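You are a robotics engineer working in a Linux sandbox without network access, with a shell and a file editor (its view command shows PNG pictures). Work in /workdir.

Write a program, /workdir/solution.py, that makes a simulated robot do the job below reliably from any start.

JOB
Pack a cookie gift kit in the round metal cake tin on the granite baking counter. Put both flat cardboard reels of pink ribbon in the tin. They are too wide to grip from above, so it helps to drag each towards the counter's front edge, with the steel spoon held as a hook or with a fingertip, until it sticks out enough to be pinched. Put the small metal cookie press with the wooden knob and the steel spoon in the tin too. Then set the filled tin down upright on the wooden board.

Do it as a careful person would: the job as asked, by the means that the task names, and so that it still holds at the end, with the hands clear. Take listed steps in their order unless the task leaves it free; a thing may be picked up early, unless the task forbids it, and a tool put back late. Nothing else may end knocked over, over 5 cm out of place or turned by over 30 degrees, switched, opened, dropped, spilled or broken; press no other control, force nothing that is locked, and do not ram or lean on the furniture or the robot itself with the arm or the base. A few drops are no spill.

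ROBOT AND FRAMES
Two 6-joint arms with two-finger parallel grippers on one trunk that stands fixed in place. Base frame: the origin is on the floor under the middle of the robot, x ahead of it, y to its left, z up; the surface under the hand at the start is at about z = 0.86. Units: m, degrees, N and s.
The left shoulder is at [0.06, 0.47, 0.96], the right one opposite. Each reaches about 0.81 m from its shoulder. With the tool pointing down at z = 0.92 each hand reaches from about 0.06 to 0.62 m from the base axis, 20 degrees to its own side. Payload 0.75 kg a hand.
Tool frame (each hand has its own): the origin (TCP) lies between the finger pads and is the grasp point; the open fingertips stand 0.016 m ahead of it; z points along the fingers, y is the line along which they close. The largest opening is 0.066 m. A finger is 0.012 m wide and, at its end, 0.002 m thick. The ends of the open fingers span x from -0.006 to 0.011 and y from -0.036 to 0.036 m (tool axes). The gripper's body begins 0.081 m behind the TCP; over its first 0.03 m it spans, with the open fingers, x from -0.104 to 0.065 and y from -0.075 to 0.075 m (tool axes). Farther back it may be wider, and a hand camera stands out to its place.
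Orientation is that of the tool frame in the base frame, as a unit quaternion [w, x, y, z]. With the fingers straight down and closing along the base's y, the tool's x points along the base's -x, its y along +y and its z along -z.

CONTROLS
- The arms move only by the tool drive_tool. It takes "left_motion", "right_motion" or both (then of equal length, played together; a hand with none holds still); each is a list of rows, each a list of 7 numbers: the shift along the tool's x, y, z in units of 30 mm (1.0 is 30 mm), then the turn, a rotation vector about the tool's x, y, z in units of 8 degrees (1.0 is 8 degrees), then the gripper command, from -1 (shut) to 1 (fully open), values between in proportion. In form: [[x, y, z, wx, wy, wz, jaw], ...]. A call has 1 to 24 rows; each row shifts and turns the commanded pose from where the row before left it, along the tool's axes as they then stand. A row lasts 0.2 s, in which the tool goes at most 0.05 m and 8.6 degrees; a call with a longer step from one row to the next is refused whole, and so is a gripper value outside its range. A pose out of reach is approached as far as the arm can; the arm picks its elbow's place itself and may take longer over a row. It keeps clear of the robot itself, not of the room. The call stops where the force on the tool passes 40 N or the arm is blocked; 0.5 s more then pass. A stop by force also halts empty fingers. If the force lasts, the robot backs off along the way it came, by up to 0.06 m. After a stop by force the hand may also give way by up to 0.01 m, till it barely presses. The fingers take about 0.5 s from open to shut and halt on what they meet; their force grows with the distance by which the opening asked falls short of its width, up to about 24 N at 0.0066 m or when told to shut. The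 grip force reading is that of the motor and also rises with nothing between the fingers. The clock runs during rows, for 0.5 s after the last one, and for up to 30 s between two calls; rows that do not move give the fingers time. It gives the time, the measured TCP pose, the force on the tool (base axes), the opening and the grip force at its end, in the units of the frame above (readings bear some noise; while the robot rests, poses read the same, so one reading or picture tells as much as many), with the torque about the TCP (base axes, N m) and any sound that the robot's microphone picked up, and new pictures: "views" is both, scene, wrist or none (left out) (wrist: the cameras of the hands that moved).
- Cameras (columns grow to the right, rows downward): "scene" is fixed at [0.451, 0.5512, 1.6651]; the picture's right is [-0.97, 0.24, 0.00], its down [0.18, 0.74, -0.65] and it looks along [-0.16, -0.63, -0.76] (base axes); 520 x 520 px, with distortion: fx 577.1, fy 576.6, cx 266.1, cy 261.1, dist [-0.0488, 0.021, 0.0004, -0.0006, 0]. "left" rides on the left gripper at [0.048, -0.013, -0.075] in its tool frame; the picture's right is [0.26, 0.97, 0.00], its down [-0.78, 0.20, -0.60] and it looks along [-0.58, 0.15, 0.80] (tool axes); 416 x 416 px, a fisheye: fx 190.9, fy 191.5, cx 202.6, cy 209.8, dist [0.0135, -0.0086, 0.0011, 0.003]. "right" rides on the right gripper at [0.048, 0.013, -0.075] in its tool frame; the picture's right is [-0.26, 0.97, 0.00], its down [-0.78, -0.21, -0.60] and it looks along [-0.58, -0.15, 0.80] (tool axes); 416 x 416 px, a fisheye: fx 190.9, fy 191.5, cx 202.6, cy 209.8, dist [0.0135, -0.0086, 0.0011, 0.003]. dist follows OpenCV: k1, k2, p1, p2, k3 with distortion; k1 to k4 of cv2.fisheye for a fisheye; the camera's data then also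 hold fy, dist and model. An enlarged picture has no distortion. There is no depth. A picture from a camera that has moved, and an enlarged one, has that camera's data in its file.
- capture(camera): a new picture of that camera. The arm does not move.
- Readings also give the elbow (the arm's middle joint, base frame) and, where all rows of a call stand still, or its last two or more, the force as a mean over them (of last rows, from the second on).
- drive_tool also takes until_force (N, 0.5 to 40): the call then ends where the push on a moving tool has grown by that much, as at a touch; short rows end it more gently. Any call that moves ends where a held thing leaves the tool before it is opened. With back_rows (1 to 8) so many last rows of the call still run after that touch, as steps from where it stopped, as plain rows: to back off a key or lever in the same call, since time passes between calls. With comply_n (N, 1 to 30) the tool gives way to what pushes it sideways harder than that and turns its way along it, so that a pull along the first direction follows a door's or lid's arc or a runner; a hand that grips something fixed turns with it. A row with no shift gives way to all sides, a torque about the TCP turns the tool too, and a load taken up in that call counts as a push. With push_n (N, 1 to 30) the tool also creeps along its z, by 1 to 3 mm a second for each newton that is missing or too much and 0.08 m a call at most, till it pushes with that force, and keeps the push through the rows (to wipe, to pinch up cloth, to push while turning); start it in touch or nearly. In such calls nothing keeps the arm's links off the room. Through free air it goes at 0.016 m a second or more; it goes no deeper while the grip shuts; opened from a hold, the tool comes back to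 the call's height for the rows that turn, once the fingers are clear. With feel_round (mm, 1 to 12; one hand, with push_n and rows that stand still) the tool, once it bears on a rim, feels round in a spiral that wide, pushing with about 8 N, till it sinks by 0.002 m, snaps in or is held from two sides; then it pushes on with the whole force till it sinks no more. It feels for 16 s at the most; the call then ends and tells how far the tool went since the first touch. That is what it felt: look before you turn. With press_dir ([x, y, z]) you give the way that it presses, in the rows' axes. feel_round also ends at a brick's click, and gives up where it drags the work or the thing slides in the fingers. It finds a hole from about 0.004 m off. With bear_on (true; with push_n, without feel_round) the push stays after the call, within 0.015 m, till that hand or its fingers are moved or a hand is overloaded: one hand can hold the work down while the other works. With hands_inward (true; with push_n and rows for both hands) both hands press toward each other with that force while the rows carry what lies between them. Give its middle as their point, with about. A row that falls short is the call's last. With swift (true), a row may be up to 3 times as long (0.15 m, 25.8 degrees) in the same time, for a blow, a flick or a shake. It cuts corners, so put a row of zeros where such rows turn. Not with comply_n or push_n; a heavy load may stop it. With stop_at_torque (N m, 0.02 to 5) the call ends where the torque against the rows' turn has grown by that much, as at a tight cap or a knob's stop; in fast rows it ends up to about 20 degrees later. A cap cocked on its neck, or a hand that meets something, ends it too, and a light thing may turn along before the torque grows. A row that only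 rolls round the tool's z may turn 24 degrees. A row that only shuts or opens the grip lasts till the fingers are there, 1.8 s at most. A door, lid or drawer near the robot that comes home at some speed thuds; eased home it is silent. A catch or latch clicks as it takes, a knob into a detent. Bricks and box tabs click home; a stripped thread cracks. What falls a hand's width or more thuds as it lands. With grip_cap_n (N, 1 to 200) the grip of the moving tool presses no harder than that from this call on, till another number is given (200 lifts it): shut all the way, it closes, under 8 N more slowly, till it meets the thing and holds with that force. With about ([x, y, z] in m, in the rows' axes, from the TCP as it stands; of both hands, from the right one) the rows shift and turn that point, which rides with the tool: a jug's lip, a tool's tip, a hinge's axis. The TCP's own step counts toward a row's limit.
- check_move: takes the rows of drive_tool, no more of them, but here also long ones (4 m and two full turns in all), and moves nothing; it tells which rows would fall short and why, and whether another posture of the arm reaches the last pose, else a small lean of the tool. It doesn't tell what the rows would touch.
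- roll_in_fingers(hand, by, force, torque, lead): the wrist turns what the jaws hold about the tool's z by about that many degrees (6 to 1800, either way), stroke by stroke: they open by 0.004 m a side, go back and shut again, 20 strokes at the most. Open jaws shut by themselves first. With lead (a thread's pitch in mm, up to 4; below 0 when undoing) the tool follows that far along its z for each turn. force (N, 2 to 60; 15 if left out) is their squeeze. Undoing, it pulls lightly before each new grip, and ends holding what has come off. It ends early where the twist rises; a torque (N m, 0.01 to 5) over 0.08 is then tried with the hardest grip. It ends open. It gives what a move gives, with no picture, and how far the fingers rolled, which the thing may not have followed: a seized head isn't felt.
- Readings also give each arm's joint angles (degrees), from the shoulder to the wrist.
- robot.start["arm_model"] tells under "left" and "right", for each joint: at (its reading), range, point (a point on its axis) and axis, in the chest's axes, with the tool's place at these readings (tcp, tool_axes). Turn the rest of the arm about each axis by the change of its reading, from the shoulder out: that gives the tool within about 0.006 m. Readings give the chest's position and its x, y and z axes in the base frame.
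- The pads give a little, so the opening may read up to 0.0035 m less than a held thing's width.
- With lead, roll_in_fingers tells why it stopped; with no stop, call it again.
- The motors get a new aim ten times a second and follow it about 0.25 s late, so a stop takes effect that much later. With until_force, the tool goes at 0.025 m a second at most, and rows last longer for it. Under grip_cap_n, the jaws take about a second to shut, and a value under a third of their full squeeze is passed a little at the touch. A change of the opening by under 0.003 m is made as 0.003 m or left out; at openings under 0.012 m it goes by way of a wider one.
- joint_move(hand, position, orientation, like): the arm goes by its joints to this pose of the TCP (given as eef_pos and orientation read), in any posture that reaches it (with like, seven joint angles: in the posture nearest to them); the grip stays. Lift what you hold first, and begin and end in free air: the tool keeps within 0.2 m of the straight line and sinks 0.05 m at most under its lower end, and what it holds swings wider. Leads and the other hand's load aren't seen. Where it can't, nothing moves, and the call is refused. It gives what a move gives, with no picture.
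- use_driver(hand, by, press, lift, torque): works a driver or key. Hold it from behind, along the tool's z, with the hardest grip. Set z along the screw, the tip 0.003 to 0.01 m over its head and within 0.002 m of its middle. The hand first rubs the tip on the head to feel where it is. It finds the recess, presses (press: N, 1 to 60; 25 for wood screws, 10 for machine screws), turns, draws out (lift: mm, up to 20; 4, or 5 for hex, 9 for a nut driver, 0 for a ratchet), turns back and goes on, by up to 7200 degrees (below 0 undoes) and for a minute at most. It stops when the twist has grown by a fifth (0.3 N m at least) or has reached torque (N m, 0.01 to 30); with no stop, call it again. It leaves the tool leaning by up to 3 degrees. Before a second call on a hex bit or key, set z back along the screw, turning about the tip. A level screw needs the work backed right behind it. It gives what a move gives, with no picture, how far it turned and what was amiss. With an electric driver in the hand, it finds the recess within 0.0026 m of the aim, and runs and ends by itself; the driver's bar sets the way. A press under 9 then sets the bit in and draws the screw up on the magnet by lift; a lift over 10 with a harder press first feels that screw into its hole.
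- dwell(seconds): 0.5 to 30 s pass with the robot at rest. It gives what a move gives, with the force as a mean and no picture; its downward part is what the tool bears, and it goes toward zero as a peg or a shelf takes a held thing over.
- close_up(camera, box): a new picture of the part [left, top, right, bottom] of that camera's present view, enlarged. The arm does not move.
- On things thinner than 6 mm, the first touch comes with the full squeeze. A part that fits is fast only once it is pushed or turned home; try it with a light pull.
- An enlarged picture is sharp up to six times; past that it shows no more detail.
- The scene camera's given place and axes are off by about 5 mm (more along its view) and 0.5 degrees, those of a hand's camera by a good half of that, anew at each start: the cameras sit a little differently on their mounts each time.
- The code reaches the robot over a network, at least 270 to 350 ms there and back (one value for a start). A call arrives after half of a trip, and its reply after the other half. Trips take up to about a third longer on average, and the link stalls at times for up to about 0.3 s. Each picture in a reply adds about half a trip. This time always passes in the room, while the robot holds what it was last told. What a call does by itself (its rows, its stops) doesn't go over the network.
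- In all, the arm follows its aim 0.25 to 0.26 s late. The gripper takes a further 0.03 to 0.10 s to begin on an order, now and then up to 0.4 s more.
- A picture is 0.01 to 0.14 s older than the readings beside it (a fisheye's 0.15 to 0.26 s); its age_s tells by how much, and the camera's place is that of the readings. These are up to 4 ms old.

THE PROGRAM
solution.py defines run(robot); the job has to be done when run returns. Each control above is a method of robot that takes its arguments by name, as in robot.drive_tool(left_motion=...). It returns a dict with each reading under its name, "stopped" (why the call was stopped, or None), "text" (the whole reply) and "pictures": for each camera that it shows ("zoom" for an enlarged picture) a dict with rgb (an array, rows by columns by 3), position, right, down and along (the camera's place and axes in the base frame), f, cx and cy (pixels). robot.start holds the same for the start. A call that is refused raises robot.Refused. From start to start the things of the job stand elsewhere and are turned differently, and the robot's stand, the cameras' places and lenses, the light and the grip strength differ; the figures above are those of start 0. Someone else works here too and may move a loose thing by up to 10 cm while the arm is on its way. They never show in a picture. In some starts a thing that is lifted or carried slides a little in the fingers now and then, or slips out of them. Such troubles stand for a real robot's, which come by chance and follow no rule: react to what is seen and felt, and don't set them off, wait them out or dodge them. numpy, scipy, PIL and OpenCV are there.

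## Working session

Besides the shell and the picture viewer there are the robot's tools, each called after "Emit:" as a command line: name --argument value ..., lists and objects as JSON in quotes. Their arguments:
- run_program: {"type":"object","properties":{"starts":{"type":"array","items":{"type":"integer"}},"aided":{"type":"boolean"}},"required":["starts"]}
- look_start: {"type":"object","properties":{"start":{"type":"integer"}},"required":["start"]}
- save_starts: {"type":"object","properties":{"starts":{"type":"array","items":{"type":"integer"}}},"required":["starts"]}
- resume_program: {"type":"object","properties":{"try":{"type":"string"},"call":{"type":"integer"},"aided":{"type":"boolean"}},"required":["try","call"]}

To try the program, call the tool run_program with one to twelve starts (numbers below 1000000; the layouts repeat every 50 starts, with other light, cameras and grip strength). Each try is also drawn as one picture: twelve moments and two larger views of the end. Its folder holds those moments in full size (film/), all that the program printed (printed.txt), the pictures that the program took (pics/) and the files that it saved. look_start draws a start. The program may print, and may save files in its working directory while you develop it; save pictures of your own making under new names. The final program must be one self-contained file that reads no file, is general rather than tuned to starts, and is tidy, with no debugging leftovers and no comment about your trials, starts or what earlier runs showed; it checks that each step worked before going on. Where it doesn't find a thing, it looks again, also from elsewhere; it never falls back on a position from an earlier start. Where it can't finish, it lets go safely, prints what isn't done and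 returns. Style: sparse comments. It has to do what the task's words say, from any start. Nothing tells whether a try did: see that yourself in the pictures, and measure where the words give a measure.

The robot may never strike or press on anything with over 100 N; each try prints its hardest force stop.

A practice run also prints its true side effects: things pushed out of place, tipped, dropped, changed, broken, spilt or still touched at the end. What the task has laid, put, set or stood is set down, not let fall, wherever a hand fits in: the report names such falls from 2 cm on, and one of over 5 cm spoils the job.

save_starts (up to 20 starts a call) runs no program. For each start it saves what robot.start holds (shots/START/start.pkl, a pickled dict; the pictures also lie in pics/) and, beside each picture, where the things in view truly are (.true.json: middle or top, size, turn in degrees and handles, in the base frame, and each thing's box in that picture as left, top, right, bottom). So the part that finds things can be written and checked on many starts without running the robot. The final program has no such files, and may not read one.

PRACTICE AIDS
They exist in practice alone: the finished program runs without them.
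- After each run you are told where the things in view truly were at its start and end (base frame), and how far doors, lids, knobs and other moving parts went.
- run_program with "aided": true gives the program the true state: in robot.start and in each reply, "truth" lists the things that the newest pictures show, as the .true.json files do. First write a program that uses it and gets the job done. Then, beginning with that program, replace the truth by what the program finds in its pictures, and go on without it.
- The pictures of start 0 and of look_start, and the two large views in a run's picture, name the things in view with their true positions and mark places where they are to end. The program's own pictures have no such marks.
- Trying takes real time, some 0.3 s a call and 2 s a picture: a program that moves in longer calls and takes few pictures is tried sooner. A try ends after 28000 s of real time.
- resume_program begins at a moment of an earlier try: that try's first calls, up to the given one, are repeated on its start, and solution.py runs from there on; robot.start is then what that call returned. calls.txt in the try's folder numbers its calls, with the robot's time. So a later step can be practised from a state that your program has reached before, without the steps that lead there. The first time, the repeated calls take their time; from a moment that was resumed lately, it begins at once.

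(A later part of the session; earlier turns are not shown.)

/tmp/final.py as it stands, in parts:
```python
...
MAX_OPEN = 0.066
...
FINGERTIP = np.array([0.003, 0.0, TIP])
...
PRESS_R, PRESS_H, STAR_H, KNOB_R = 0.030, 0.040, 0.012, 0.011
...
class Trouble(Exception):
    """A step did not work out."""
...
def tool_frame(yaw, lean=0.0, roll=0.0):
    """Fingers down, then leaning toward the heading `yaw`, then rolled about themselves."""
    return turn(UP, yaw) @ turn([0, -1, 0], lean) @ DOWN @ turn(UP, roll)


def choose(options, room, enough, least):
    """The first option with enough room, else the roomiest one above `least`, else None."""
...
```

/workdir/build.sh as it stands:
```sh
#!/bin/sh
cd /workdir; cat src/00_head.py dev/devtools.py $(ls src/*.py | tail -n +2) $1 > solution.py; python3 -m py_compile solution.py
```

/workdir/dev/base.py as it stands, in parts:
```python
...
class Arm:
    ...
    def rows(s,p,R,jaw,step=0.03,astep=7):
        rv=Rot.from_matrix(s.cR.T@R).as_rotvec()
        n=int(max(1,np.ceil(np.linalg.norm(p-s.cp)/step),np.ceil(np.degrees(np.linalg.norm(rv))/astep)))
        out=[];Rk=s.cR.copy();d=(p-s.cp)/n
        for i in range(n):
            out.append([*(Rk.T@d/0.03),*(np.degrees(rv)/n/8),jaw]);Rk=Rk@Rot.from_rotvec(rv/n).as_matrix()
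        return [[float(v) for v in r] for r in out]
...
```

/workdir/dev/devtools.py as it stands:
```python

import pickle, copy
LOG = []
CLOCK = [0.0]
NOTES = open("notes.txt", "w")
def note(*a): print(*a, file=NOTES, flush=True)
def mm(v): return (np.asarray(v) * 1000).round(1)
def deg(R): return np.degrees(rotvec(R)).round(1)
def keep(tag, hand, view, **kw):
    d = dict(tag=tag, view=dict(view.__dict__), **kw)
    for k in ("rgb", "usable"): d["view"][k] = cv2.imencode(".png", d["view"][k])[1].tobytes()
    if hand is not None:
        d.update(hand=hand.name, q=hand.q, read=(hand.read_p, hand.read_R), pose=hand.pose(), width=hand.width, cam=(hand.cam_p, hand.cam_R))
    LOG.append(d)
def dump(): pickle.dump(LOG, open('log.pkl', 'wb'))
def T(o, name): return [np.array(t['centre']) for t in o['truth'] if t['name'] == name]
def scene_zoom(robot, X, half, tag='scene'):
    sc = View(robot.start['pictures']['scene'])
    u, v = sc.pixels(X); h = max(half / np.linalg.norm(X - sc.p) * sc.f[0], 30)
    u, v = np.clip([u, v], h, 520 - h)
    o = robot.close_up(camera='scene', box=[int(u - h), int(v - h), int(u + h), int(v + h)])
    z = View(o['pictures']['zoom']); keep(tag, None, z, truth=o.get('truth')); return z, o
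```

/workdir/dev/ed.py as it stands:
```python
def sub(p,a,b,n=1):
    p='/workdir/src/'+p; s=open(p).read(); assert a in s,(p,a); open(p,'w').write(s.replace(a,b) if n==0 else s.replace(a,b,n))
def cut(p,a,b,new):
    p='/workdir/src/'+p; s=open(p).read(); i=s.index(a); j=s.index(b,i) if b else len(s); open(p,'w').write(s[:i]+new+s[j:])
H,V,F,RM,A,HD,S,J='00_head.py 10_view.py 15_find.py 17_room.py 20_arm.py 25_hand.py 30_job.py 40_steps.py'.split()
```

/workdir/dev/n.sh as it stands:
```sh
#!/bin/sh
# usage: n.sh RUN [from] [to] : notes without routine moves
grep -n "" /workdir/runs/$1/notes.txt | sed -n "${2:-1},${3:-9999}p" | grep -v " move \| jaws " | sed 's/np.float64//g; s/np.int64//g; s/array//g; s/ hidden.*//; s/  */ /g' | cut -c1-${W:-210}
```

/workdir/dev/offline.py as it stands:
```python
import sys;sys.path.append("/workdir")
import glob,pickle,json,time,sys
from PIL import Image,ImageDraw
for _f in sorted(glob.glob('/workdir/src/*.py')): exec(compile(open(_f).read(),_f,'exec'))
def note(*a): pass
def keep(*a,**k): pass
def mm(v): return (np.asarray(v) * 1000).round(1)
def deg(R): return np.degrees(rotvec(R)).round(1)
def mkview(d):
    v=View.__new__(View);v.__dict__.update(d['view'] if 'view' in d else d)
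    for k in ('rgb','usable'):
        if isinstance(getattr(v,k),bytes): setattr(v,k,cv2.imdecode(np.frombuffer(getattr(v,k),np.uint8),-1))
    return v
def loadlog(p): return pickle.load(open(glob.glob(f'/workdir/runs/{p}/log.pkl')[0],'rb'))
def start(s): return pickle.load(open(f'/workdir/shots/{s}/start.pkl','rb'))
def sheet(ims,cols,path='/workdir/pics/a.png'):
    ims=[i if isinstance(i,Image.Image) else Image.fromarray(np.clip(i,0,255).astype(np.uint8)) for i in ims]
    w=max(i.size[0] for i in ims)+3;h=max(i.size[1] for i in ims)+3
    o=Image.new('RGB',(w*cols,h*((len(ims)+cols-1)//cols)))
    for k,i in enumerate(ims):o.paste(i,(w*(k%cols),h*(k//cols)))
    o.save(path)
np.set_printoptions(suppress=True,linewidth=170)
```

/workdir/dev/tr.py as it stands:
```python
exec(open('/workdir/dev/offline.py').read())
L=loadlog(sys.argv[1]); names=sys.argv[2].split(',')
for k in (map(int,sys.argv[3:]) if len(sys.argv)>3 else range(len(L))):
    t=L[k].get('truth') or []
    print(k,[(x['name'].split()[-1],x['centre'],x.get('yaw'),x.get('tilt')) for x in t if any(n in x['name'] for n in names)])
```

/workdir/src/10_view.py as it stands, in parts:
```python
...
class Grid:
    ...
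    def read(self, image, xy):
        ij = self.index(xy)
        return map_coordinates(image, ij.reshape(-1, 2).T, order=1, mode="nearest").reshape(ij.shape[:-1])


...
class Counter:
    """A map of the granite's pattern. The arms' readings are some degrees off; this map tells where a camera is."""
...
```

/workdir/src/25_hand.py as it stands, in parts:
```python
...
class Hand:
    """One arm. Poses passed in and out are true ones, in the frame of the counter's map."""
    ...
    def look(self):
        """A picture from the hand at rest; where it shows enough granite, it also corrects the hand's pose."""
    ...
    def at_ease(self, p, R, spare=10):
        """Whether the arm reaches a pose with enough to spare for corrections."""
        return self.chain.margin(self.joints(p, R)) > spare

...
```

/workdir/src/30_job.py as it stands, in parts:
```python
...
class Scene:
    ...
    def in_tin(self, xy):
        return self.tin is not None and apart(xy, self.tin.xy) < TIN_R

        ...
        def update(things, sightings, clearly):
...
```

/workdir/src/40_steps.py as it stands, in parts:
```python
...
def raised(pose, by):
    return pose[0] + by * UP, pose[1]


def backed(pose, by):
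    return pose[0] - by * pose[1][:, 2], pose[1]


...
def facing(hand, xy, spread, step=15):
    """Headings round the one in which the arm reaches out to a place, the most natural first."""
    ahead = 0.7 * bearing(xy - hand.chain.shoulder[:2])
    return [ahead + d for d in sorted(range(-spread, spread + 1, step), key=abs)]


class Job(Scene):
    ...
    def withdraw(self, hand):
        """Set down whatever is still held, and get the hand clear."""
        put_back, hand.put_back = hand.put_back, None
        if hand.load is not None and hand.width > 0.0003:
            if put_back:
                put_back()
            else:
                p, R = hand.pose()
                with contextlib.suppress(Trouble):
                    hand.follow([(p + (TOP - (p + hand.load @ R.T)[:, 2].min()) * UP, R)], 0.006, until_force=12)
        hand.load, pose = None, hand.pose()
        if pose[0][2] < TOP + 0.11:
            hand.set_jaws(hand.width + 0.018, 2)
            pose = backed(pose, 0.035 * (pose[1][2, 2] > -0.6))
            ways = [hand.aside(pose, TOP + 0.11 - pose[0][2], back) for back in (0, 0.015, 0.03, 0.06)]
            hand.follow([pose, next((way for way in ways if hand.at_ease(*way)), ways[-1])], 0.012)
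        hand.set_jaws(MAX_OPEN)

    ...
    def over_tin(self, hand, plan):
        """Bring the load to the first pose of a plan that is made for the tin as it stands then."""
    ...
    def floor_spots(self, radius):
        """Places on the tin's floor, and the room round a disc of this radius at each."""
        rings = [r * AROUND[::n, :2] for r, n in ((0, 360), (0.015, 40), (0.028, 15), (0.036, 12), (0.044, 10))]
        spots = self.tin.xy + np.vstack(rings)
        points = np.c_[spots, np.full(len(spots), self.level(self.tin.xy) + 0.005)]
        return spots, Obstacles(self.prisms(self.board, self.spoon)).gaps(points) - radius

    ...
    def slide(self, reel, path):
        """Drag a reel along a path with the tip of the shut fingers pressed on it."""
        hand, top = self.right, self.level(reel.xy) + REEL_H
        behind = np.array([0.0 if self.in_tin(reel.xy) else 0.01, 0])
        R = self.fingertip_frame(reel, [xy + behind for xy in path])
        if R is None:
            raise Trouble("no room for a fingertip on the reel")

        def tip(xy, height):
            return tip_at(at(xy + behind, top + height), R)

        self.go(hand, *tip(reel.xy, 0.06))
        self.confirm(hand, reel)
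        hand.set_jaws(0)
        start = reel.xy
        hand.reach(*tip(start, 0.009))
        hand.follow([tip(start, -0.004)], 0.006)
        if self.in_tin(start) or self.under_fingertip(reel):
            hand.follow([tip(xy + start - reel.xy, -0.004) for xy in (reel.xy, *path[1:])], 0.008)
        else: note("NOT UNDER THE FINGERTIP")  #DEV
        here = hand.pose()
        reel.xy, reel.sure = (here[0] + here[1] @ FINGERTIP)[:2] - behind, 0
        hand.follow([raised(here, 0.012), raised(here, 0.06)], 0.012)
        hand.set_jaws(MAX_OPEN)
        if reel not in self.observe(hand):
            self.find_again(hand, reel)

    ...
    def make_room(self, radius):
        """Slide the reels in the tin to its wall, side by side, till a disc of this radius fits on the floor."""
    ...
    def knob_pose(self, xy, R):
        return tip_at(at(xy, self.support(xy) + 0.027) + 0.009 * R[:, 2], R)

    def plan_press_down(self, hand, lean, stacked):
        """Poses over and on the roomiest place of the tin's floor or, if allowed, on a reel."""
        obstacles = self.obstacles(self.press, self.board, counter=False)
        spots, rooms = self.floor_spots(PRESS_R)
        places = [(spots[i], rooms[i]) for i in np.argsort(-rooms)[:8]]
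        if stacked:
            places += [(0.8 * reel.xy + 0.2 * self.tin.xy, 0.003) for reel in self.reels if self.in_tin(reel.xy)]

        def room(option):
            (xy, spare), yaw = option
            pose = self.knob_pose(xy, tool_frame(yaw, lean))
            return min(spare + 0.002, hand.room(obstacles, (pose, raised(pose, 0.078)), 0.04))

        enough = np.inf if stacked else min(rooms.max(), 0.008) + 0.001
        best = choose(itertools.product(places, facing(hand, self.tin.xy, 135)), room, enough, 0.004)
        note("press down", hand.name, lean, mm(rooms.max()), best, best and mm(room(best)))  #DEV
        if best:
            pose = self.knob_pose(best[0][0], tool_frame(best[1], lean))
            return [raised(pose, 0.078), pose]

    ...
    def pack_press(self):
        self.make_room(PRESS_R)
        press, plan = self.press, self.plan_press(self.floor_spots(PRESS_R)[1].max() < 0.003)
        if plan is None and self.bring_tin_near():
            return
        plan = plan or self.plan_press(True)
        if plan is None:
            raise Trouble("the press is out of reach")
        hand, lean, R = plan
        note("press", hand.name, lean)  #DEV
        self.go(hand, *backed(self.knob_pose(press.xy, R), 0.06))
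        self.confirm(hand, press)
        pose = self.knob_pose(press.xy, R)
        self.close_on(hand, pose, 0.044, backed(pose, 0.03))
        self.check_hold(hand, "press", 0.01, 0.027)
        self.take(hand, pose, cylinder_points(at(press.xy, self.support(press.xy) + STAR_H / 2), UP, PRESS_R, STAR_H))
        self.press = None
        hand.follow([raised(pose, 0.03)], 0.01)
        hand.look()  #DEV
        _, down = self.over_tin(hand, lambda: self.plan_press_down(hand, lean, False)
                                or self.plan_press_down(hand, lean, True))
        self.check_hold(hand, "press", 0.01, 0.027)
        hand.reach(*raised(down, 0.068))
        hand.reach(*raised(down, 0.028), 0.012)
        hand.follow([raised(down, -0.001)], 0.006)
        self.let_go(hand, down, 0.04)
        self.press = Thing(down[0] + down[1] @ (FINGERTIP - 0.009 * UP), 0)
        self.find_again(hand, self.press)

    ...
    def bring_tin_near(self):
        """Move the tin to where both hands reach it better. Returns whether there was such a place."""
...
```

```bash
cd /workdir && W=200 sh dev/n.sh 028_start73 72 135; python3 dev/tr.py 028_start73 reel 14 15 16 17 18 19 2>&1 | cut -c1-200; cat dev/show.py | head -20
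```

```text
72:right look 13 118 pos [ 0.4346 -0.1026 1.028 ] surprise [0.2 0.1 1.9] [ 0. 0.3 -0. ]
73: seen board [0.451 0.167] 0 1.42 gone 8.5
74: seen tin [ 0.4746 -0.1124] 0 0.36 gone 2.6
75: seen reel [ 0.3313 -0.1275] 0 0.24 gone 0.9
76: seen reel [ 0.4984 -0.1088] 0 0.29 gone 16.1
77: seen press [0.3874 0.0327] 0 0.1 gone 3.4
78: seen spoon [0.2935 0.0845] -179 0.35 gone 5.4
79:===== both reels in the tin
80:slide [[0.3313, -0.1275], [0.2323, -0.1275]] -75.0
82:right look 14 153 pos [ 0.3471 -0.1262 0.9599] surprise [2.9 0.4 0.9] [ 0.2 -0.1 -0.2]
83: seen tin [ 0.4744 -0.1108] 0 0.06 gone 1.6
84: seen reel [ 0.3304 -0.1273] 0 0.6 gone 0.9
85: seen reel [ 0.4984 -0.1075] 0 0.16 gone 1.3
89:right look 15 190 pos [ 0.343 -0.1286 0.8919] surprise [-0.2 -0.1 0.6] [-0. -0.1 -0.1]
90: seen reel [ 0.2856 -0.091 ] 0 0.55 gone 57.7
91:NOT UNDER THE FINGERTIP
94:right look 16 139 pos [ 0.3438 -0.1285 0.9471] surprise [-0.2 0.2 -0.6] [-0.1 -0. -0. ]
95: seen tin [ 0.474 -0.1108] 0 0.06 gone 1.7
96: seen reel [ 0.4976 -0.1074] 0 0.15 gone 1.6
98:right look 17 144 pos [ 0.3593 -0.1431 1.0103] surprise [-0.8 0.5 -0.4] [-0.1 -0.2 0.1]
99: seen tin [ 0.4754 -0.1114] 0 0.22 gone 1.3
100: seen reel [ 0.4992 -0.1071] 0 0.15 gone 1.9
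101: seen press [0.3855 0.0334] 0 0.15 gone 1.4
103:right look 18 139 pos [ 0.3127 -0.142 1.097 ] surprise [ 0.2 1.1 -0.6] [ 0. -0.1 0.1]
104: seen tin [ 0.4754 -0.1117] 0 0.12 gone 0.2
105: seen reel [ 0.4994 -0.1075] 0 0.1 gone 1.6
106: seen press [0.3853 0.0343] 0 0.1 gone 0.9
107: seen spoon [0.2931 0.0844] 179 0.4 gone 5.8
108:TROUBLE the reel is not to be seen
113:left look 19 142 pos [0.2994 0.1498 1.0798] surprise [-0.5 -0.4 0.5] [-0.3 0.1 0.2]
115:left look 20 106 pos [0.4171 0.0608 1.0604] surprise [-1.2 1.4 -0.4] [-0. -0.4 -0.3]
117:left look 21 156 pos [0.3338 0.0672 1.0776] surprise [ 2. -0.7 -0. ] [0.3 0.3 0.2]
120:right look 22 162 pos [ 0.4686 -0.1787 1.0474] surprise [-2.3 -1.6 -0.9] [ 0.4 -0.1 0.1]
122:right look 23 148 pos [ 0.3444 -0.0822 1.078 ] surprise [ 1.8 -0.8 -0.6] [-0.3 0.2 -0. ]
123:survey [-0.002 0.22 ] [('tin', ([ 0.4751, -0.113 ]), 0.17, 0), ('board', ([0.445 , 0.1725]), 1.48, 0), ('press', ([0.3865, 0.0352]), (0.24), 0), ('spoon', ([0.2985, 0.0839]), 0.58, -180), ('reel',
124:===== both reels in the tin
125:slide [[0.2864, -0.0907], [0.2322, -0.0907]] -30.3
127:right look 24 120 pos [ 0.3 -0.0894 0.9608] surprise [1.1 0.7 2.5] [-0. -0. -0.]
128: seen tin [ 0.4759 -0.1129] 0 0.06 gone 0.9
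129: seen reel [ 0.2857 -0.0907] 0 0.59 gone 0.8
130: seen reel [ 0.4986 -0.1075] 0 0.1 gone 1.2
135:right look 25 188 pos [ 0.3005 -0.0906 0.8973] surprise [-0. -0.6 0.7] [ 0.2 0.2 -0.1]
14 [('reel', [0.505, -0.125, 0.874], 7.0, 0), ('reel', [0.333, -0.145, 0.871], 83.0, 0)]
15 [('reel', [0.505, -0.125, 0.874], 7.0, 0), ('reel', [0.288, -0.108, 0.871], 78.0, 0)]
16 [('reel', [0.505, -0.125, 0.874], 7.0, 0), ('reel', [0.288, -0.108, 0.871], 78.0, 0)]
17 [('reel', [0.505, -0.125, 0.874], 7.0, 0), ('reel', [0.288, -0.108, 0.871], 78.0, 0)]
18 [('reel', [0.505, -0.125, 0.874], 7.0, 0), ('reel', [0.288, -0.108, 0.871], 78.0, 0)]
19 [('reel', [0.505, -0.125, 0.874], 7.0, 0), ('reel', [0.288, -0.108, 0.871], 78.0, 0)]
exec(open('/workdir/dev/offline.py').read())
L=loadlog(sys.argv[1]); ims=[]
for k in map(int,sys.argv[2:]):
    v=mkview(L[k]); im=v.rgb.copy()
    c,_=cv2.findContours(v.usable,cv2.RETR_LIST,cv2.CHAIN_APPROX_NONE); cv2.drawContours(im,c,-1,(0,255,0),1)
    cv2.putText(im,str(k),(3,14),0,0.5,(255,255,0)); ims.append(im)
sheet(ims,min(4,len(ims)))
```

```bash
cd /workdir && python3 - <<'E'
exec(open('dev/ed.py').read())
sub(J,'''        else: note("NOT UNDER THE FINGERTIP")  #DEV
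        here = hand.pose()
        reel.xy, reel.sure = (here[0] + here[1] @ FINGERTIP)[:2] - behind, 0
''','''            p, R = hand.pose()
            reel.xy, reel.sure = (p + R @ FINGERTIP)[:2] - behind, 0
        else: note("NOT UNDER THE FINGERTIP")  #DEV
        here = hand.pose()
''')
cut(J,"    def plan_press_down","        hand, lean, R = plan",'''    def plan_press_down(self, hand, lean, stacked, spare):
        """Poses over and on the roomiest place of the tin's floor or, if allowed, on a reel."""
        obstacles = self.obstacles(self.press, self.board, counter=False)
        spots, rooms = self.floor_spots(PRESS_R)
        places = [(spots[i], rooms[i]) for i in np.argsort(-rooms)[:8]]
        if stacked:
            places += [(0.8 * reel.xy + 0.2 * self.tin.xy, 0.003) for reel in self.reels if self.in_tin(reel.xy)]

        def room(option):
            (xy, free), yaw = option
            pose = self.knob_pose(xy, tool_frame(yaw, lean))
            poses = pose, raised(pose, 0.078)
            return min(free + 0.002, hand.room(obstacles, poses, 0.04)) if hand.at_ease(*poses[1], spare) else -1

        enough = np.inf if stacked else min(rooms.max(), 0.008) + 0.001
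        best = choose(itertools.product(places, facing(hand, self.tin.xy, 135)), room, enough, 0.004)
        note("press down", hand.name, lean, spare, mm(rooms.max()), best, best and mm(room(best)))  #DEV
        if best:
            pose = self.knob_pose(best[0][0], tool_frame(best[1], lean))
            return [raised(pose, 0.078), pose]

    def plan_press(self, stacked, spare):
        obstacles = self.obstacles(self.press)
        for lean, hand in itertools.product((0, 10, 18, 26, 34), self.hands):
            def room(R):
                pose = self.knob_pose(self.press.xy, R)
                poses = pose, backed(pose, 0.06), raised(pose, 0.03)
                return hand.room(obstacles, poses, 0.044) if hand.at_ease(*poses[2], spare) else -1

            R = choose([tool_frame(yaw, lean) for yaw in facing(hand, self.press.xy, 90)], room, 0.012, 0.006)
            if R is not None and self.plan_press_down(hand, lean, stacked, spare):
                return hand, lean, R, spare

    def pack_press(self):
        self.make_room(PRESS_R)
        press, stacked = self.press, self.floor_spots(PRESS_R)[1].max() < 0.003
        plan = self.plan_press(stacked, 18)
        if plan is None and self.bring_tin_near():
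            return
        plan = plan or self.plan_press(stacked, 9) or self.plan_press(True, 9)
        if plan is None:
            raise Trouble("the press is out of reach")
''')
sub(J,"        hand, lean, R = plan\n","        hand, lean, R, spare = plan\n")
sub(J,'note("press", hand.name, lean)','note("press", hand.name, lean, spare)')
sub(J,'''        _, down = self.over_tin(hand, lambda: self.plan_press_down(hand, lean, False)
                                or self.plan_press_down(hand, lean, True))
''','''        _, down = self.over_tin(hand, lambda: self.plan_press_down(hand, lean, False, spare)
                                or self.plan_press_down(hand, lean, False, 5)
                                or self.plan_press_down(hand, lean, True, 5))
''')
sub(J,"        hand.look()  #DEV\n","",0)
E
./build.sh; grep -h "^press \(left\|right\)" runs/0[12]*/notes.txt | sort | uniq -c; sed -n 1,60p dev/offline.py
```

```text
      4 press left 0
      4 press left 10
      1 press left 18
      1 press left 26
     21 press right 0
     23 press right 10
     30 press right 18
      8 press right 26
      1 press right 34
import sys;sys.path.append("/workdir")
import glob,pickle,json,time,sys
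from PIL import Image,ImageDraw
for _f in sorted(glob.glob('/workdir/src/*.py')): exec(compile(open(_f).read(),_f,'exec'))
def note(*a): pass
def keep(*a,**k): pass
def mm(v): return (np.asarray(v) * 1000).round(1)
def deg(R): return np.degrees(rotvec(R)).round(1)
def mkview(d):
    v=View.__new__(View);v.__dict__.update(d['view'] if 'view' in d else d)
    for k in ('rgb','usable'):
        if isinstance(getattr(v,k),bytes): setattr(v,k,cv2.imdecode(np.frombuffer(getattr(v,k),np.uint8),-1))
    return v
def loadlog(p): return pickle.load(open(glob.glob(f'/workdir/runs/{p}/log.pkl')[0],'rb'))
def start(s): return pickle.load(open(f'/workdir/shots/{s}/start.pkl','rb'))
def sheet(ims,cols,path='/workdir/pics/a.png'):
    ims=[i if isinstance(i,Image.Image) else Image.fromarray(np.clip(i,0,255).astype(np.uint8)) for i in ims]
    w=max(i.size[0] for i in ims)+3;h=max(i.size[1] for i in ims)+3
    o=Image.new('RGB',(w*cols,h*((len(ims)+cols-1)//cols)))
    for k,i in enumerate(ims):o.paste(i,(w*(k%cols),h*(k//cols)))
    o.save(path)
np.set_printoptions(suppress=True,linewidth=170)
```

Emit:
run_program --starts '[72,73,75,76,77,78,79,80]' --aided true

```text
start 72: the program ran to its end; ended at 437 s after 227 calls; force stops 0; side effects: none; picture: runs/029_start72/film.png
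truly, at the start (base frame, m): ribbon reel middle [0.285, -0.049, 0.871], turned 113.0 degrees; round cake tin middle [0.48, -0.08, 0.89], turned 90.0 degrees; ribbon reel middle [0.338, -0.166, 0.871], turned 96.0 degrees; star cookie press middle [0.412, 0.083, 0.88], turned -81.0 degrees; table spoon middle [0.259, 0.21, 0.863], turned -71.0 degrees; wooden spice board middle [0.45, 0.21, 0.866], turned -180.0 degrees; dish of apricot glaze middle [0.37, -0.32, 0.873], turned 90.0 degrees; stand mixer bowl middle [0.49, 0.381, 0.954], turned -90.0 degrees; stand mixer whisk middle [0.49, 0.4, 0.947], turned to 0.0 degrees (shut 0.0, open 360.0); kitchen scale tare button middle [0.604, 0.025, 0.879], slid to -0.0 (shut 0.0, open 0.002); stand mixer tilt head middle [0.547, 0.4, 1.15], turned to -0.0 degrees (shut 0.0, open 55.0); baking counter second drawer middle [0.408, -0.21, 0.716], slid to 0.0 (shut 0.0, open 0.38); pastry brush middle [0.37, -0.45, 0.866], turned -180.0 degrees; plain layer gateau middle [0.65, -0.28, 0.978], turned 90.0 degrees
truly, at the end (base frame, m): ribbon reel middle [0.456, 0.209, 0.886], turned -155.0 degrees; round cake tin middle [0.417, 0.198, 0.902], turned 149.0 degrees; ribbon reel middle [0.386, 0.227, 0.886], turned 167.0 degrees; star cookie press middle [0.407, 0.151, 0.895], turned -91.0 degrees; table spoon middle [0.437, 0.189, 0.92], turned 150.0 degrees; wooden spice board middle [0.45, 0.21, 0.866], turned -180.0 degrees; dish of apricot glaze middle [0.37, -0.32, 0.873], turned 90.0 degrees; pastry brush middle [0.37, -0.45, 0.866], turned -180.0 degrees
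truly, parts that move: stand mixer whisk turns from 0 (shut) to 360 (open) degrees: 0 at the start, 0 to 0 on the way, 0 at the end; kitchen scale tare button slides from 0 (shut) to 2 (open) mm: -0 at the start, -0 to -0 on the way, -0 at the end; stand mixer tilt head turns from 0 (shut) to 55 (open) degrees: -0 at the start, -0 to -0 on the way, -0 at the end; baking counter second drawer slides from 0 (shut) to 380 (open) mm: 0 at the start, 0 to 0 on the way, 0 at the end; stand mixer speed dial turns from 0 (shut) to 120 (open) degrees: 0 at the start, 0 to 0 on the way, 0 at the end; baking counter first drawer slides from 0 (shut) to 380 (open) mm: 0 at the start, 0 to 0 on the way, 0 at the end; icing turntable plate turns from 0 (shut) to 360 (open) degrees: 0 at the start, 0 to 0 on the way, 0 at the end; tart shell iron lid turns from 0 (shut) to 100 (open) degrees: -0 at the start, -0 to -0 on the way, -0 at the end
Done.

start 73: the program ran to its end; ended at 455 s after 221 calls; force stops 0; side effects: none; picture: runs/029_start73/film.png
truly, at the start (base frame, m): ribbon reel middle [0.287, -0.018, 0.871], turned -20.0 degrees; round cake tin middle [0.48, -0.13, 0.89], turned 90.0 degrees; ribbon reel middle [0.333, -0.145, 0.871], turned 83.0 degrees; star cookie press middle [0.393, 0.02, 0.88], turned 90.0 degrees; table spoon middle [0.3, 0.07, 0.863], turned 180.0 degrees; wooden spice board middle [0.45, 0.16, 0.866], turned -180.0 degrees; dish of apricot glaze middle [0.37, -0.37, 0.873], turned 90.0 degrees; stand mixer bowl middle [0.49, 0.33, 0.954], turned -90.0 degrees; stand mixer whisk middle [0.49, 0.35, 0.947], turned to 0.0 degrees (shut 0.0, open 360.0); stand mixer tilt head middle [0.548, 0.35, 1.15], turned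 to -0.0 degrees (shut 0.0, open 55.0); plain layer gateau middle [0.65, -0.33, 0.978], turned 90.0 degrees; pastry brush middle [0.37, -0.5, 0.866], turned 180.0 degrees; baking counter second drawer middle [0.408, -0.26, 0.716], slid to 0.0 (shut 0.0, open 0.38); icing turntable plate middle [0.65, -0.33, 0.946], turned to 0.0 degrees (shut 0.0, open 360.0); stand mixer speed dial middle [0.64, 0.294, 1.01], turned to 0.0 degrees (shut 0.0, open 120.0); icing turntable middle [0.65, -0.33, 0.9], turned -90.0 degrees
truly, at the end (base frame, m): ribbon reel middle [0.471, 0.146, 0.886], turned 34.0 degrees; round cake tin middle [0.428, 0.147, 0.902], turned 120.0 degrees; ribbon reel middle [0.407, 0.175, 0.886], turned 146.0 degrees; star cookie press middle [0.42, 0.1, 0.895], turned -29.0 degrees; table spoon middle [0.441, 0.159, 0.916], turned -177.0 degrees; wooden spice board middle [0.45, 0.16, 0.866], turned 180.0 degrees; dish of apricot glaze middle [0.37, -0.37, 0.873], turned 90.0 degrees; pastry brush middle [0.37, -0.5, 0.866], turned 180.0 degrees; stand mixer bowl middle [0.49, 0.33, 0.954], turned -90.0 degrees; stand mixer whisk middle [0.49, 0.35, 0.947], turned to 0.0 degrees (shut 0.0, open 360.0)
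truly, parts that move: stand mixer whisk turns from 0 (shut) to 360 (open) degrees: 0 at the start, 0 to 0 on the way, 0 at the end; stand mixer tilt head turns from 0 (shut) to 55 (open) degrees: -0 at the start, -0 to -0 on the way, -0 at the end; baking counter second drawer slides from 0 (shut) to 380 (open) mm: 0 at the start, 0 to 0 on the way, 0 at the end; icing turntable plate turns from 0 (shut) to 360 (open) degrees: 0 at the start, 0 to 0 on the way, 0 at the end; stand mixer speed dial turns from 0 (shut) to 120 (open) degrees: 0 at the start, 0 to 0 on the way, 0 at the end; kitchen scale tare button slides from 0 (shut) to 2 (open) mm: -0 at the start, -0 to -0 on the way, -0 at the end; baking counter first drawer slides from 0 (shut) to 380 (open) mm: 0 at the start, 0 to 0 on the way, 0 at the end; tart shell iron lid turns from 0 (shut) to 100 (open) degrees: -0 at the start, -0 to -0 on the way, -0 at the end
Done.

start 75: the program ran to its end; ended at 411 s after 204 calls; force stops 0; side effects: none; picture: runs/029_start75/film.png
truly, at the start (base frame, m): ribbon reel middle [0.259, -0.045, 0.871], turned -154.0 degrees; round cake tin middle [0.48, -0.08, 0.89], turned 90.0 degrees; ribbon reel middle [0.274, -0.162, 0.871], turned 21.0 degrees; star cookie press middle [0.393, 0.07, 0.88], turned 90.0 degrees; table spoon middle [0.299, 0.12, 0.863], turned -180.0 degrees; wooden spice board middle [0.45, 0.21, 0.866], turned -180.0 degrees; dish of apricot glaze middle [0.37, -0.32, 0.873], turned 90.0 degrees; stand mixer bowl middle [0.49, 0.381, 0.954], turned -90.0 degrees; stand mixer whisk middle [0.49, 0.4, 0.947], turned to 0.0 degrees (shut 0.0, open 360.0); kitchen scale tare button middle [0.604, 0.025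, 0.879], slid to -0.0 (shut 0.0, open 0.002); stand mixer tilt head middle [0.547, 0.4, 1.15], turned to -0.0 degrees (shut 0.0, open 55.0); baking counter second drawer middle [0.408, -0.21, 0.716], slid to 0.0 (shut 0.0, open 0.38); pastry brush middle [0.37, -0.45, 0.866], turned -180.0 degrees; plain layer gateau middle [0.65, -0.28, 0.978], turned 90.0 degrees
truly, at the end (base frame, m): ribbon reel middle [0.465, 0.211, 0.886], turned -64.0 degrees; round cake tin middle [0.429, 0.197, 0.902], turned 148.0 degrees; ribbon reel middle [0.398, 0.228, 0.886], turned 111.0 degrees; star cookie press middle [0.396, 0.158, 0.895], turned -115.0 degrees; table spoon middle [0.456, 0.184, 0.921], turned 158.0 degrees; wooden spice board middle [0.45, 0.21, 0.866], turned -180.0 degrees; dish of apricot glaze middle [0.37, -0.32, 0.873], turned 90.0 degrees; pastry brush middle [0.37, -0.45, 0.866], turned -180.0 degrees; stand mixer bowl middle [0.49, 0.381, 0.954], turned -90.0 degrees; stand mixer whisk middle [0.49, 0.4, 0.947], turned to 0.0 degrees (shut 0.0, open 360.0)
truly, parts that move: stand mixer whisk turns from 0 (shut) to 360 (open) degrees: 0 at the start, 0 to 0 on the way, 0 at the end; kitchen scale tare button slides from 0 (shut) to 2 (open) mm: -0 at the start, -0 to -0 on the way, -0 at the end; stand mixer tilt head turns from 0 (shut) to 55 (open) degrees: -0 at the start, -0 to -0 on the way, -0 at the end; baking counter second drawer slides from 0 (shut) to 380 (open) mm: 0 at the start, 0 to 0 on the way, 0 at the end; stand mixer speed dial turns from 0 (shut) to 120 (open) degrees: 0 at the start, 0 to 0 on the way, 0 at the end; baking counter first drawer slides from 0 (shut) to 380 (open) mm: 0 at the start, 0 to 0 on the way, 0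 at the end; icing turntable plate turns from 0 (shut) to 360 (open) degrees: 0 at the start, 0 to 0 on the way, 0 at the end; tart shell iron lid turns from 0 (shut) to 100 (open) degrees: -0 at the start, -0 to -0 on the way, -0 at the end
Done.

start 76: the program ran to its end; ended at 382 s after 189 calls; force stops 0; side effects: none; picture: runs/029_start76/film.png
truly, at the start (base frame, m): ribbon reel middle [0.38, -0.02, 0.871], turned 90.0 degrees; round cake tin middle [0.53, -0.08, 0.89], turned 90.0 degrees; ribbon reel middle [0.336, -0.122, 0.871], turned -19.0 degrees; star cookie press middle [0.474, 0.053, 0.88], turned -165.0 degrees; table spoon middle [0.316, 0.134, 0.863], turned -107.0 degrees; wooden spice board middle [0.5, 0.21, 0.866], turned -180.0 degrees; stand mixer bowl middle [0.54, 0.38, 0.954], turned -90.0 degrees; dish of apricot glaze middle [0.42, -0.32, 0.873], turned 90.0 degrees; stand mixer whisk middle [0.54, 0.4, 0.947], turned to 0.0 degrees (shut 0.0, open 360.0); stand mixer tilt head middle [0.598, 0.4, 1.15], turned to -0.0 degrees (shut 0.0, open 55.0); stand mixer speed dial middle [0.69, 0.344, 1.01], turned to 0.0 degrees (shut 0.0, open 120.0); kitchen scale tare button middle [0.654, 0.025, 0.879], slid to -0.0 (shut 0.0, open 0.002); stand mixer middle [0.588, 0.4, 0.977], turned -90.0 degrees; pastry brush middle [0.42, -0.45, 0.866], turned 180.0 degrees
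truly, at the end (base frame, m): ribbon reel middle [0.438, 0.211, 0.886], turned -130.0 degrees; round cake tin middle [0.482, 0.196, 0.902], turned -180.0 degrees; ribbon reel middle [0.506, 0.231, 0.886], turned 120.0 degrees; star cookie press middle [0.491, 0.152, 0.895], turned 45.0 degrees; table spoon middle [0.502, 0.224, 0.922], turned -159.0 degrees; wooden spice board middle [0.5, 0.21, 0.866], turned 180.0 degrees; dish of apricot glaze middle [0.42, -0.32, 0.873], turned 90.0 degrees; pastry brush middle [0.42, -0.45, 0.866], turned 180.0 degrees
truly, parts that move: stand mixer whisk turns from 0 (shut) to 360 (open) degrees: 0 at the start, 0 to 0 on the way, 0 at the end; stand mixer tilt head turns from 0 (shut) to 55 (open) degrees: -0 at the start, -0 to -0 on the way, -0 at the end; stand mixer speed dial turns from 0 (shut) to 120 (open) degrees: 0 at the start, 0 to 0 on the way, 0 at the end; kitchen scale tare button slides from 0 (shut) to 2 (open) mm: -0 at the start, -0 to -0 on the way, -0 at the end; baking counter first drawer slides from 0 (shut) to 380 (open) mm: 0 at the start, 0 to 0 on the way, 0 at the end; baking counter second drawer slides from 0 (shut) to 380 (open) mm: 0 at the start, 0 to 0 on the way, 0 at the end; icing turntable plate turns from 0 (shut) to 360 (open) degrees: 0 at the start, 0 to 0 on the way, 0 at the end; tart shell iron lid turns from 0 (shut) to 100 (open) degrees: -0 at the start, -0 to -0 on the way, -0 at the end
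Done.

start 77: the program ran to its end; ended at 413 s after 203 calls; force stops 0; side effects: none; picture: runs/029_start77/film.png
truly, at the start (base frame, m): ribbon reel middle [0.375, -0.083, 0.871], turned 134.0 degrees; round cake tin middle [0.53, -0.13, 0.89], turned 90.0 degrees; ribbon reel middle [0.356, -0.201, 0.871], turned -86.0 degrees; star cookie press middle [0.483, 0.005, 0.88], turned 115.0 degrees; table spoon middle [0.308, 0.117, 0.863], turned 87.0 degrees; wooden spice board middle [0.5, 0.16, 0.866], turned -180.0 degrees; dish of apricot glaze middle [0.42, -0.37, 0.873], turned 90.0 degrees; stand mixer bowl middle [0.54, 0.331, 0.954], turned -90.0 degrees; stand mixer whisk middle [0.54, 0.35, 0.947], turned to 0.0 degrees (shut 0.0, open 360.0); stand mixer tilt head middle [0.597, 0.35, 1.15], turned to -0.0 degrees (shut 0.0, open 55.0); pastry brush middle [0.42, -0.5, 0.866], turned -180.0 degrees; baking counter second drawer middle [0.458, -0.26, 0.716], slid to 0.0 (shut 0.0, open 0.38); plain layer gateau middle [0.7, -0.33, 0.978], turned 90.0 degrees; icing turntable plate middle [0.7, -0.33, 0.946], turned to 0.0 degrees (shut 0.0, open 360.0)
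truly, at the end (base frame, m): ribbon reel middle [0.473, 0.19, 0.886], turned -155.0 degrees; round cake tin middle [0.48, 0.148, 0.902], turned 120.0 degrees; ribbon reel middle [0.522, 0.135, 0.886], turned -32.0 degrees; star cookie press middle [0.449, 0.128, 0.895], turned -117.0 degrees; table spoon middle [0.498, 0.111, 0.923], turned 112.0 degrees; wooden spice board middle [0.5, 0.16, 0.866], turned -180.0 degrees; dish of apricot glaze middle [0.42, -0.37, 0.873], turned 90.0 degrees
truly, parts that move: stand mixer whisk turns from 0 (shut) to 360 (open) degrees: 0 at the start, 0 to 0 on the way, 0 at the end; stand mixer tilt head turns from 0 (shut) to 55 (open) degrees: -0 at the start, -0 to -0 on the way, -0 at the end; baking counter second drawer slides from 0 (shut) to 380 (open) mm: 0 at the start, 0 to 0 on the way, 0 at the end; icing turntable plate turns from 0 (shut) to 360 (open) degrees: 0 at the start, 0 to 0 on the way, 0 at the end; baking counter first drawer slides from 0 (shut) to 380 (open) mm: 0 at the start, 0 to 0 on the way, 0 at the end; stand mixer speed dial turns from 0 (shut) to 120 (open) degrees: 0 at the start, 0 to 0 on the way, 0 at the end; kitchen scale tare button slides from 0 (shut) to 2 (open) mm: -0 at the start, -0 to -0 on the way, -0 at the end; tart shell iron lid turns from 0 (shut) to 100 (open) degrees: -0 at the start, -0 to -0 on the way, -0 at the end
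Done.

start 78: the program ran to its end; ended at 397 s after 191 calls; force stops 0; side effects: none; picture: runs/029_start78/film.png
truly, at the start (base frame, m): ribbon reel middle [0.356, -0.008, 0.871], turned -170.0 degrees; round cake tin middle [0.493, -0.196, 0.89], turned -92.0 degrees; ribbon reel middle [0.315, -0.208, 0.871], turned -21.0 degrees; star cookie press middle [0.502, -0.007, 0.88], turned 137.0 degrees; table spoon middle [0.35, 0.07, 0.863], turned -180.0 degrees; wooden spice board middle [0.5, 0.16, 0.866], turned -180.0 degrees; dish of apricot glaze middle [0.42, -0.37, 0.873], turned 90.0 degrees; stand mixer bowl middle [0.54, 0.331, 0.954], turned -90.0 degrees; stand mixer whisk middle [0.54, 0.35, 0.947], turned to 0.0 degrees (shut 0.0, open 360.0); pastry brush middle [0.42, -0.5, 0.866], turned -180.0 degrees; stand mixer tilt head middle [0.597, 0.35, 1.15], turned to -0.0 degrees (shut 0.0, open 55.0); baking counter second drawer middle [0.458, -0.26, 0.716], slid to 0.0 (shut 0.0, open 0.38); plain layer gateau middle [0.7, -0.33, 0.978], turned 90.0 degrees; kitchen scale tare button middle [0.654, -0.025, 0.879], slid to -0.0 (shut 0.0, open 0.002); icing turntable plate middle [0.7, -0.33, 0.946], turned to 0.0 degrees (shut 0.0, open 360.0)
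truly, at the end (base frame, m): ribbon reel middle [0.48, 0.189, 0.886], turned -86.0 degrees; round cake tin middle [0.486, 0.15, 0.902], turned -59.0 degrees; ribbon reel middle [0.526, 0.132, 0.886], turned 36.0 degrees; star cookie press middle [0.447, 0.127, 0.895], turned -82.0 degrees; table spoon middle [0.508, 0.119, 0.922], turned 123.0 degrees; wooden spice board middle [0.5, 0.16, 0.866], turned -180.0 degrees; dish of apricot glaze middle [0.42, -0.37, 0.873], turned 90.0 degrees
truly, parts that move: stand mixer whisk turns from 0 (shut) to 360 (open) degrees: 0 at the start, 0 to 0 on the way, 0 at the end; stand mixer tilt head turns from 0 (shut) to 55 (open) degrees: -0 at the start, -0 to -0 on the way, -0 at the end; baking counter second drawer slides from 0 (shut) to 380 (open) mm: 0 at the start, 0 to 0 on the way, 0 at the end; kitchen scale tare button slides from 0 (shut) to 2 (open) mm: -0 at the start, -0 to -0 on the way, -0 at the end; icing turntable plate turns from 0 (shut) to 360 (open) degrees: 0 at the start, 0 to 0 on the way, 0 at the end; baking counter first drawer slides from 0 (shut) to 380 (open) mm: 0 at the start, 0 to 0 on the way, 0 at the end; stand mixer speed dial turns from 0 (shut) to 120 (open) degrees: 0 at the start, 0 to 0 on the way, 0 at the end; tart shell iron lid turns from 0 (shut) to 100 (open) degrees: -0 at the start, -0 to -0 on the way, -0 at the end
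Done.

start 79: the program ran to its end; ended at 422 s after 200 calls; force stops 0; side effects: none; picture: runs/029_start79/film.png
truly, at the start (base frame, m): ribbon reel middle [0.262, -0.011, 0.871], turned 160.0 degrees; round cake tin middle [0.48, -0.13, 0.89], turned 90.0 degrees; ribbon reel middle [0.309, -0.253, 0.871], turned -13.0 degrees; star cookie press middle [0.441, 0.024, 0.88], turned 93.0 degrees; table spoon middle [0.3, 0.07, 0.863], turned 180.0 degrees; wooden spice board middle [0.45, 0.16, 0.866], turned -180.0 degrees; dish of apricot glaze middle [0.37, -0.37, 0.873], turned 90.0 degrees; stand mixer bowl middle [0.49, 0.33, 0.954], turned -90.0 degrees; stand mixer whisk middle [0.49, 0.35, 0.947], turned to 0.0 degrees (shut 0.0, open 360.0); stand mixer tilt head middle [0.548, 0.35, 1.15], turned to -0.0 degrees (shut 0.0, open 55.0); pastry brush middle [0.37, -0.5, 0.866], turned 180.0 degrees; plain layer gateau middle [0.65, -0.33, 0.978], turned 90.0 degrees; kitchen scale tare button middle [0.604, -0.025, 0.879], slid to -0.0 (shut 0.0, open 0.002); icing turntable plate middle [0.65, -0.33, 0.946], turned to 0.0 degrees (shut 0.0, open 360.0); baking counter second drawer middle [0.408, -0.26, 0.716], slid to 0.0 (shut 0.0, open 0.38); stand mixer speed dial middle [0.64, 0.294, 1.01], turned to 0.0 degrees (shut 0.0, open 120.0)
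truly, at the end (base frame, m): ribbon reel middle [0.454, 0.182, 0.886], turned -77.0 degrees; round cake tin middle [0.431, 0.146, 0.902], turned 180.0 degrees; ribbon reel middle [0.387, 0.16, 0.886], turned 126.0 degrees; star cookie press middle [0.439, 0.105, 0.895], turned -51.0 degrees; table spoon middle [0.419, 0.158, 0.914], turned -11.0 degrees; wooden spice board middle [0.45, 0.16, 0.866], turned 180.0 degrees; dish of apricot glaze middle [0.37, -0.37, 0.873], turned 90.0 degrees; pastry brush middle [0.37, -0.5, 0.866], turned 180.0 degrees; stand mixer bowl middle [0.49, 0.33, 0.954], turned -90.0 degrees; stand mixer whisk middle [0.49, 0.35, 0.947], turned to 0.0 degrees (shut 0.0, open 360.0)
truly, parts that move: stand mixer whisk turns from 0 (shut) to 360 (open) degrees: 0 at the start, 0 to 0 on the way, 0 at the end; stand mixer tilt head turns from 0 (shut) to 55 (open) degrees: -0 at the start, -0 to -0 on the way, -0 at the end; kitchen scale tare button slides from 0 (shut) to 2 (open) mm: -0 at the start, -0 to -0 on the way, -0 at the end; icing turntable plate turns from 0 (shut) to 360 (open) degrees: 0 at the start, 0 to 0 on the way, 0 at the end; baking counter second drawer slides from 0 (shut) to 380 (open) mm: 0 at the start, 0 to 0 on the way, 0 at the end; stand mixer speed dial turns from 0 (shut) to 120 (open) degrees: 0 at the start, 0 to 0 on the way, 0 at the end; baking counter first drawer slides from 0 (shut) to 380 (open) mm: 0 at the start, 0 to 0 on the way, 0 at the end; tart shell iron lid turns from 0 (shut) to 100 (open) degrees: -0 at the start, -0 to -0 on the way, -0 at the end
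Done.

start 80: the program ran to its end; ended at 399 s after 195 calls; force stops 0; side effects: none; picture: runs/029_start80/film.png
truly, at the start (base frame, m): ribbon reel middle [0.298, -0.098, 0.871], turned -77.0 degrees; round cake tin middle [0.48, -0.13, 0.89], turned 90.0 degrees; ribbon reel middle [0.269, -0.213, 0.871], turned 77.0 degrees; star cookie press middle [0.393, 0.02, 0.88], turned 90.0 degrees; table spoon middle [0.267, 0.213, 0.863], turned -82.0 degrees; wooden spice board middle [0.45, 0.16, 0.866], turned -180.0 degrees; dish of apricot glaze middle [0.37, -0.37, 0.873], turned 90.0 degrees; stand mixer bowl middle [0.49, 0.331, 0.954], turned -90.0 degrees; stand mixer whisk middle [0.49, 0.35, 0.947], turned to 0.0 degrees (shut 0.0, open 360.0); stand mixer tilt head middle [0.547, 0.35, 1.15], turned to -0.0 degrees (shut 0.0, open 55.0); stand mixer speed dial middle [0.64, 0.294, 1.01], turned to 0.0 degrees (shut 0.0, open 120.0); baking counter second drawer middle [0.408, -0.26, 0.716], slid to 0.0 (shut 0.0, open 0.38)
truly, at the end (base frame, m): ribbon reel middle [0.398, 0.177, 0.886], turned 30.0 degrees; round cake tin middle [0.43, 0.146, 0.902], turned 146.0 degrees; ribbon reel middle [0.47, 0.156, 0.886], turned 158.0 degrees; star cookie press middle [0.401, 0.104, 0.895], turned -87.0 degrees; table spoon middle [0.459, 0.132, 0.921], turned 149.0 degrees; wooden spice board middle [0.45, 0.16, 0.866], turned -180.0 degrees; dish of apricot glaze middle [0.37, -0.37, 0.873], turned 90.0 degrees; pastry brush middle [0.37, -0.5, 0.866], turned -180.0 degrees; stand mixer bowl middle [0.49, 0.331, 0.954], turned -90.0 degrees; stand mixer whisk middle [0.49, 0.35, 0.947], turned to 0.0 degrees (shut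 0.0, open 360.0)
truly, parts that move: stand mixer whisk turns from 0 (shut) to 360 (open) degrees: 0 at the start, 0 to 0 on the way, 0 at the end; stand mixer tilt head turns from 0 (shut) to 55 (open) degrees: -0 at the start, -0 to -0 on the way, -0 at the end; stand mixer speed dial turns from 0 (shut) to 120 (open) degrees: 0 at the start, 0 to 0 on the way, 0 at the end; baking counter second drawer slides from 0 (shut) to 380 (open) mm: 0 at the start, 0 to 0 on the way, 0 at the end; baking counter first drawer slides from 0 (shut) to 380 (open) mm: 0 at the start, 0 to 0 on the way, 0 at the end; kitchen scale tare button slides from 0 (shut) to 2 (open) mm: -0 at the start, -0 to -0 on the way, -0 at the end; icing turntable plate turns from 0 (shut) to 360 (open) degrees: 0 at the start, 0 to 0 on the way, 0 at the end; tart shell iron lid turns from 0 (shut) to 100 (open) degrees: -0 at the start, -0 to -0 on the way, -0 at the end
Done.
```

```bash
cd /workdir && cat build.sh; ls dev; cat dev/devtools.py 2>/dev/null | head -60; grep -h "^press \(left\|right\)\|^spoon \(left\|right\)\|^bend" runs/029*/notes.txt | cut -c1-40 | tr '\n' ';'
```

```text
#!/bin/sh
cd /workdir; cat src/00_head.py dev/devtools.py $(ls src/*.py | tail -n +2) $1 > solution.py; python3 -m py_compile solution.py
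base.py
bc.py
bench.py
br.py
bs.py
bs2.py
bsi.py
bt.py
bt2.py
cam_part.py
carryf.py
devtools.py
e1.py
e2.py
e3.py
e4.py
e5.py
e6.py
e7.py
ed.py
fitfinger.py
lint.py
m.sh
mv.py
mv2.py
n.sh
offline.py
plotlib.py
probe_stop.py
show.py
spoon_cases.pkl
state.py
sw.py
sw2.py
t1.py
t2.py
t3.py
tr.py

import pickle, copy
LOG = []
CLOCK = [0.0]
NOTES = open("notes.txt", "w")
def note(*a): print(*a, file=NOTES, flush=True)
def mm(v): return (np.asarray(v) * 1000).round(1)
def deg(R): return np.degrees(rotvec(R)).round(1)
def keep(tag, hand, view, **kw):
    d = dict(tag=tag, view=dict(view.__dict__), **kw)
    for k in ("rgb", "usable"): d["view"][k] = cv2.imencode(".png", d["view"][k])[1].tobytes()
    if hand is not None:
        d.update(hand=hand.name, q=hand.q, read=(hand.read_p, hand.read_R), pose=hand.pose(), width=hand.width, cam=(hand.cam_p, hand.cam_R))
    LOG.append(d)
def dump(): pickle.dump(LOG, open('log.pkl', 'wb'))
def T(o, name): return [np.array(t['centre']) for t in o['truth'] if t['name'] == name]
def scene_zoom(robot, X, half, tag='scene'):
    sc = View(robot.start['pictures']['scene'])
    u, v = sc.pixels(X); h = max(half / np.linalg.norm(X - sc.p) * sc.f[0], 30)
    u, v = np.clip([u, v], h, 520 - h)
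    o = robot.close_up(camera='scene', box=[int(u - h), int(v - h), int(u + h), int(v + h)])
    z = View(o['pictures']['zoom']); keep(tag, None, z, truth=o.get('truth')); return z, o
bend [44. 31. 75. -2. 75. 86.];press left 18 18;spoon left (0.018, -12, 0) 22;bend [ 63.  32.  73.  -1.  74. -90.];press right 10 18;spoon right (0.018, -22, 0) 22;bend [38. 25. 86. -0. 73. 86.];bend [ 65.  36.  67.   4.  80. -35.];press right 26 18;bend [42. 30. 78.  2. 74. 91.];spoon left (0.018, -12, 0) 22;bend [ 52.  36.  67.  -4.  75. -89.];bend [38. 38. 64.  4. 79. 89.];press right 26 9;spoon left (0.018, -22, 180) 22;bend [ 60.  47.  47.  -2.  87. -92.];press right 26 18;spoon right (-0.02, 22, 0) 22;bend [34. 31. 75.  3. 74. 90.];bend [ 62.  37.  66.   0.  76. -50.];press right 26 18;bend [32. 18. 98. -1. 63. 88.];spoon left (0, -22, 0) 22;bend [ 63.  43.  53.  -2.  84. -49.];press right 18 18;spoon right (0.018, -22, 0) 22;bend [38. 23. 88.  1. 67. 89.];bend [ 62.  27.  82.   2.  69. -87.];press right 10 18;bend [39. 24. 87. -1. 68. 87.];spoon left (0, 0, 0) 22;bend [ 60.  28.  80.   3.  72. -92.];
```

```bash
cd /workdir && cat > dev/inject.py <<'E'


_drive = Hand.drive
_state = dict(calls=0, seen=collections.Counter(), kind=None)
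_PLAN = {("reel", 1): (1, 3), ("reel", 3): (3, 3), ("press", 1): (2, 2), ("tin", 1): (4, 3), ("spoon", 1): (2, 7)}
def _injected(self, rows, **options):
    if self.load is None:
        if _state["kind"] and _state.get("hand") is self: _state["kind"] = None
        return _drive(self, rows, **options)
    if _state["kind"] is None:
        size = np.ptp(self.load, axis=0).max()
        kind = "press" if size < 0.066 else "reel" if size < 0.1 else "spoon" if len(self.load) < 30 else "tin"
        _state["seen"][kind] += 1
        _state.update(kind=kind, calls=0, hand=self)
    if self is not _state["hand"]: return _drive(self, rows, **options)
    _state["calls"] += 1
    key = _state["kind"], _state["seen"][_state["kind"]]
    call, row = _PLAN.get(key, (999, 0))
    if _state["calls"] < call or len(rows) < row + 2: return _drive(self, rows, **options)
    del _PLAN[key]
    keep_n = min(row + 2, len(rows))
    for r in rows[keep_n:][::-1]:
        self.aim_R = self.aim_R @ cv2.Rodrigues(np.radians(np.array(r[3:6]) * 8))[0].T
        self.aim_p = self.aim_p - self.aim_R @ np.array(r[:3]) * 0.03
    jaw = float(2 * (self.width + 0.012) / MAX_OPEN - 1)
    _drive(self, [r[:6] + [jaw if i >= row - 1 else r[6]] for i, r in enumerate(rows[:keep_n])])
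    reply = _drive(self, [[0.0] * 6 + [-1.0]])
    note("INJECTED", key, self.pose()[0].round(3), self.width)
    print("injected", key, self.pose()[0].round(3), self.width)
    if self.width < 0.0005: self.stopped = "the held thing left the tool"
    return reply
Hand.drive = _injected
E
./build.sh dev/inject.py
```

```text
(no output)
```

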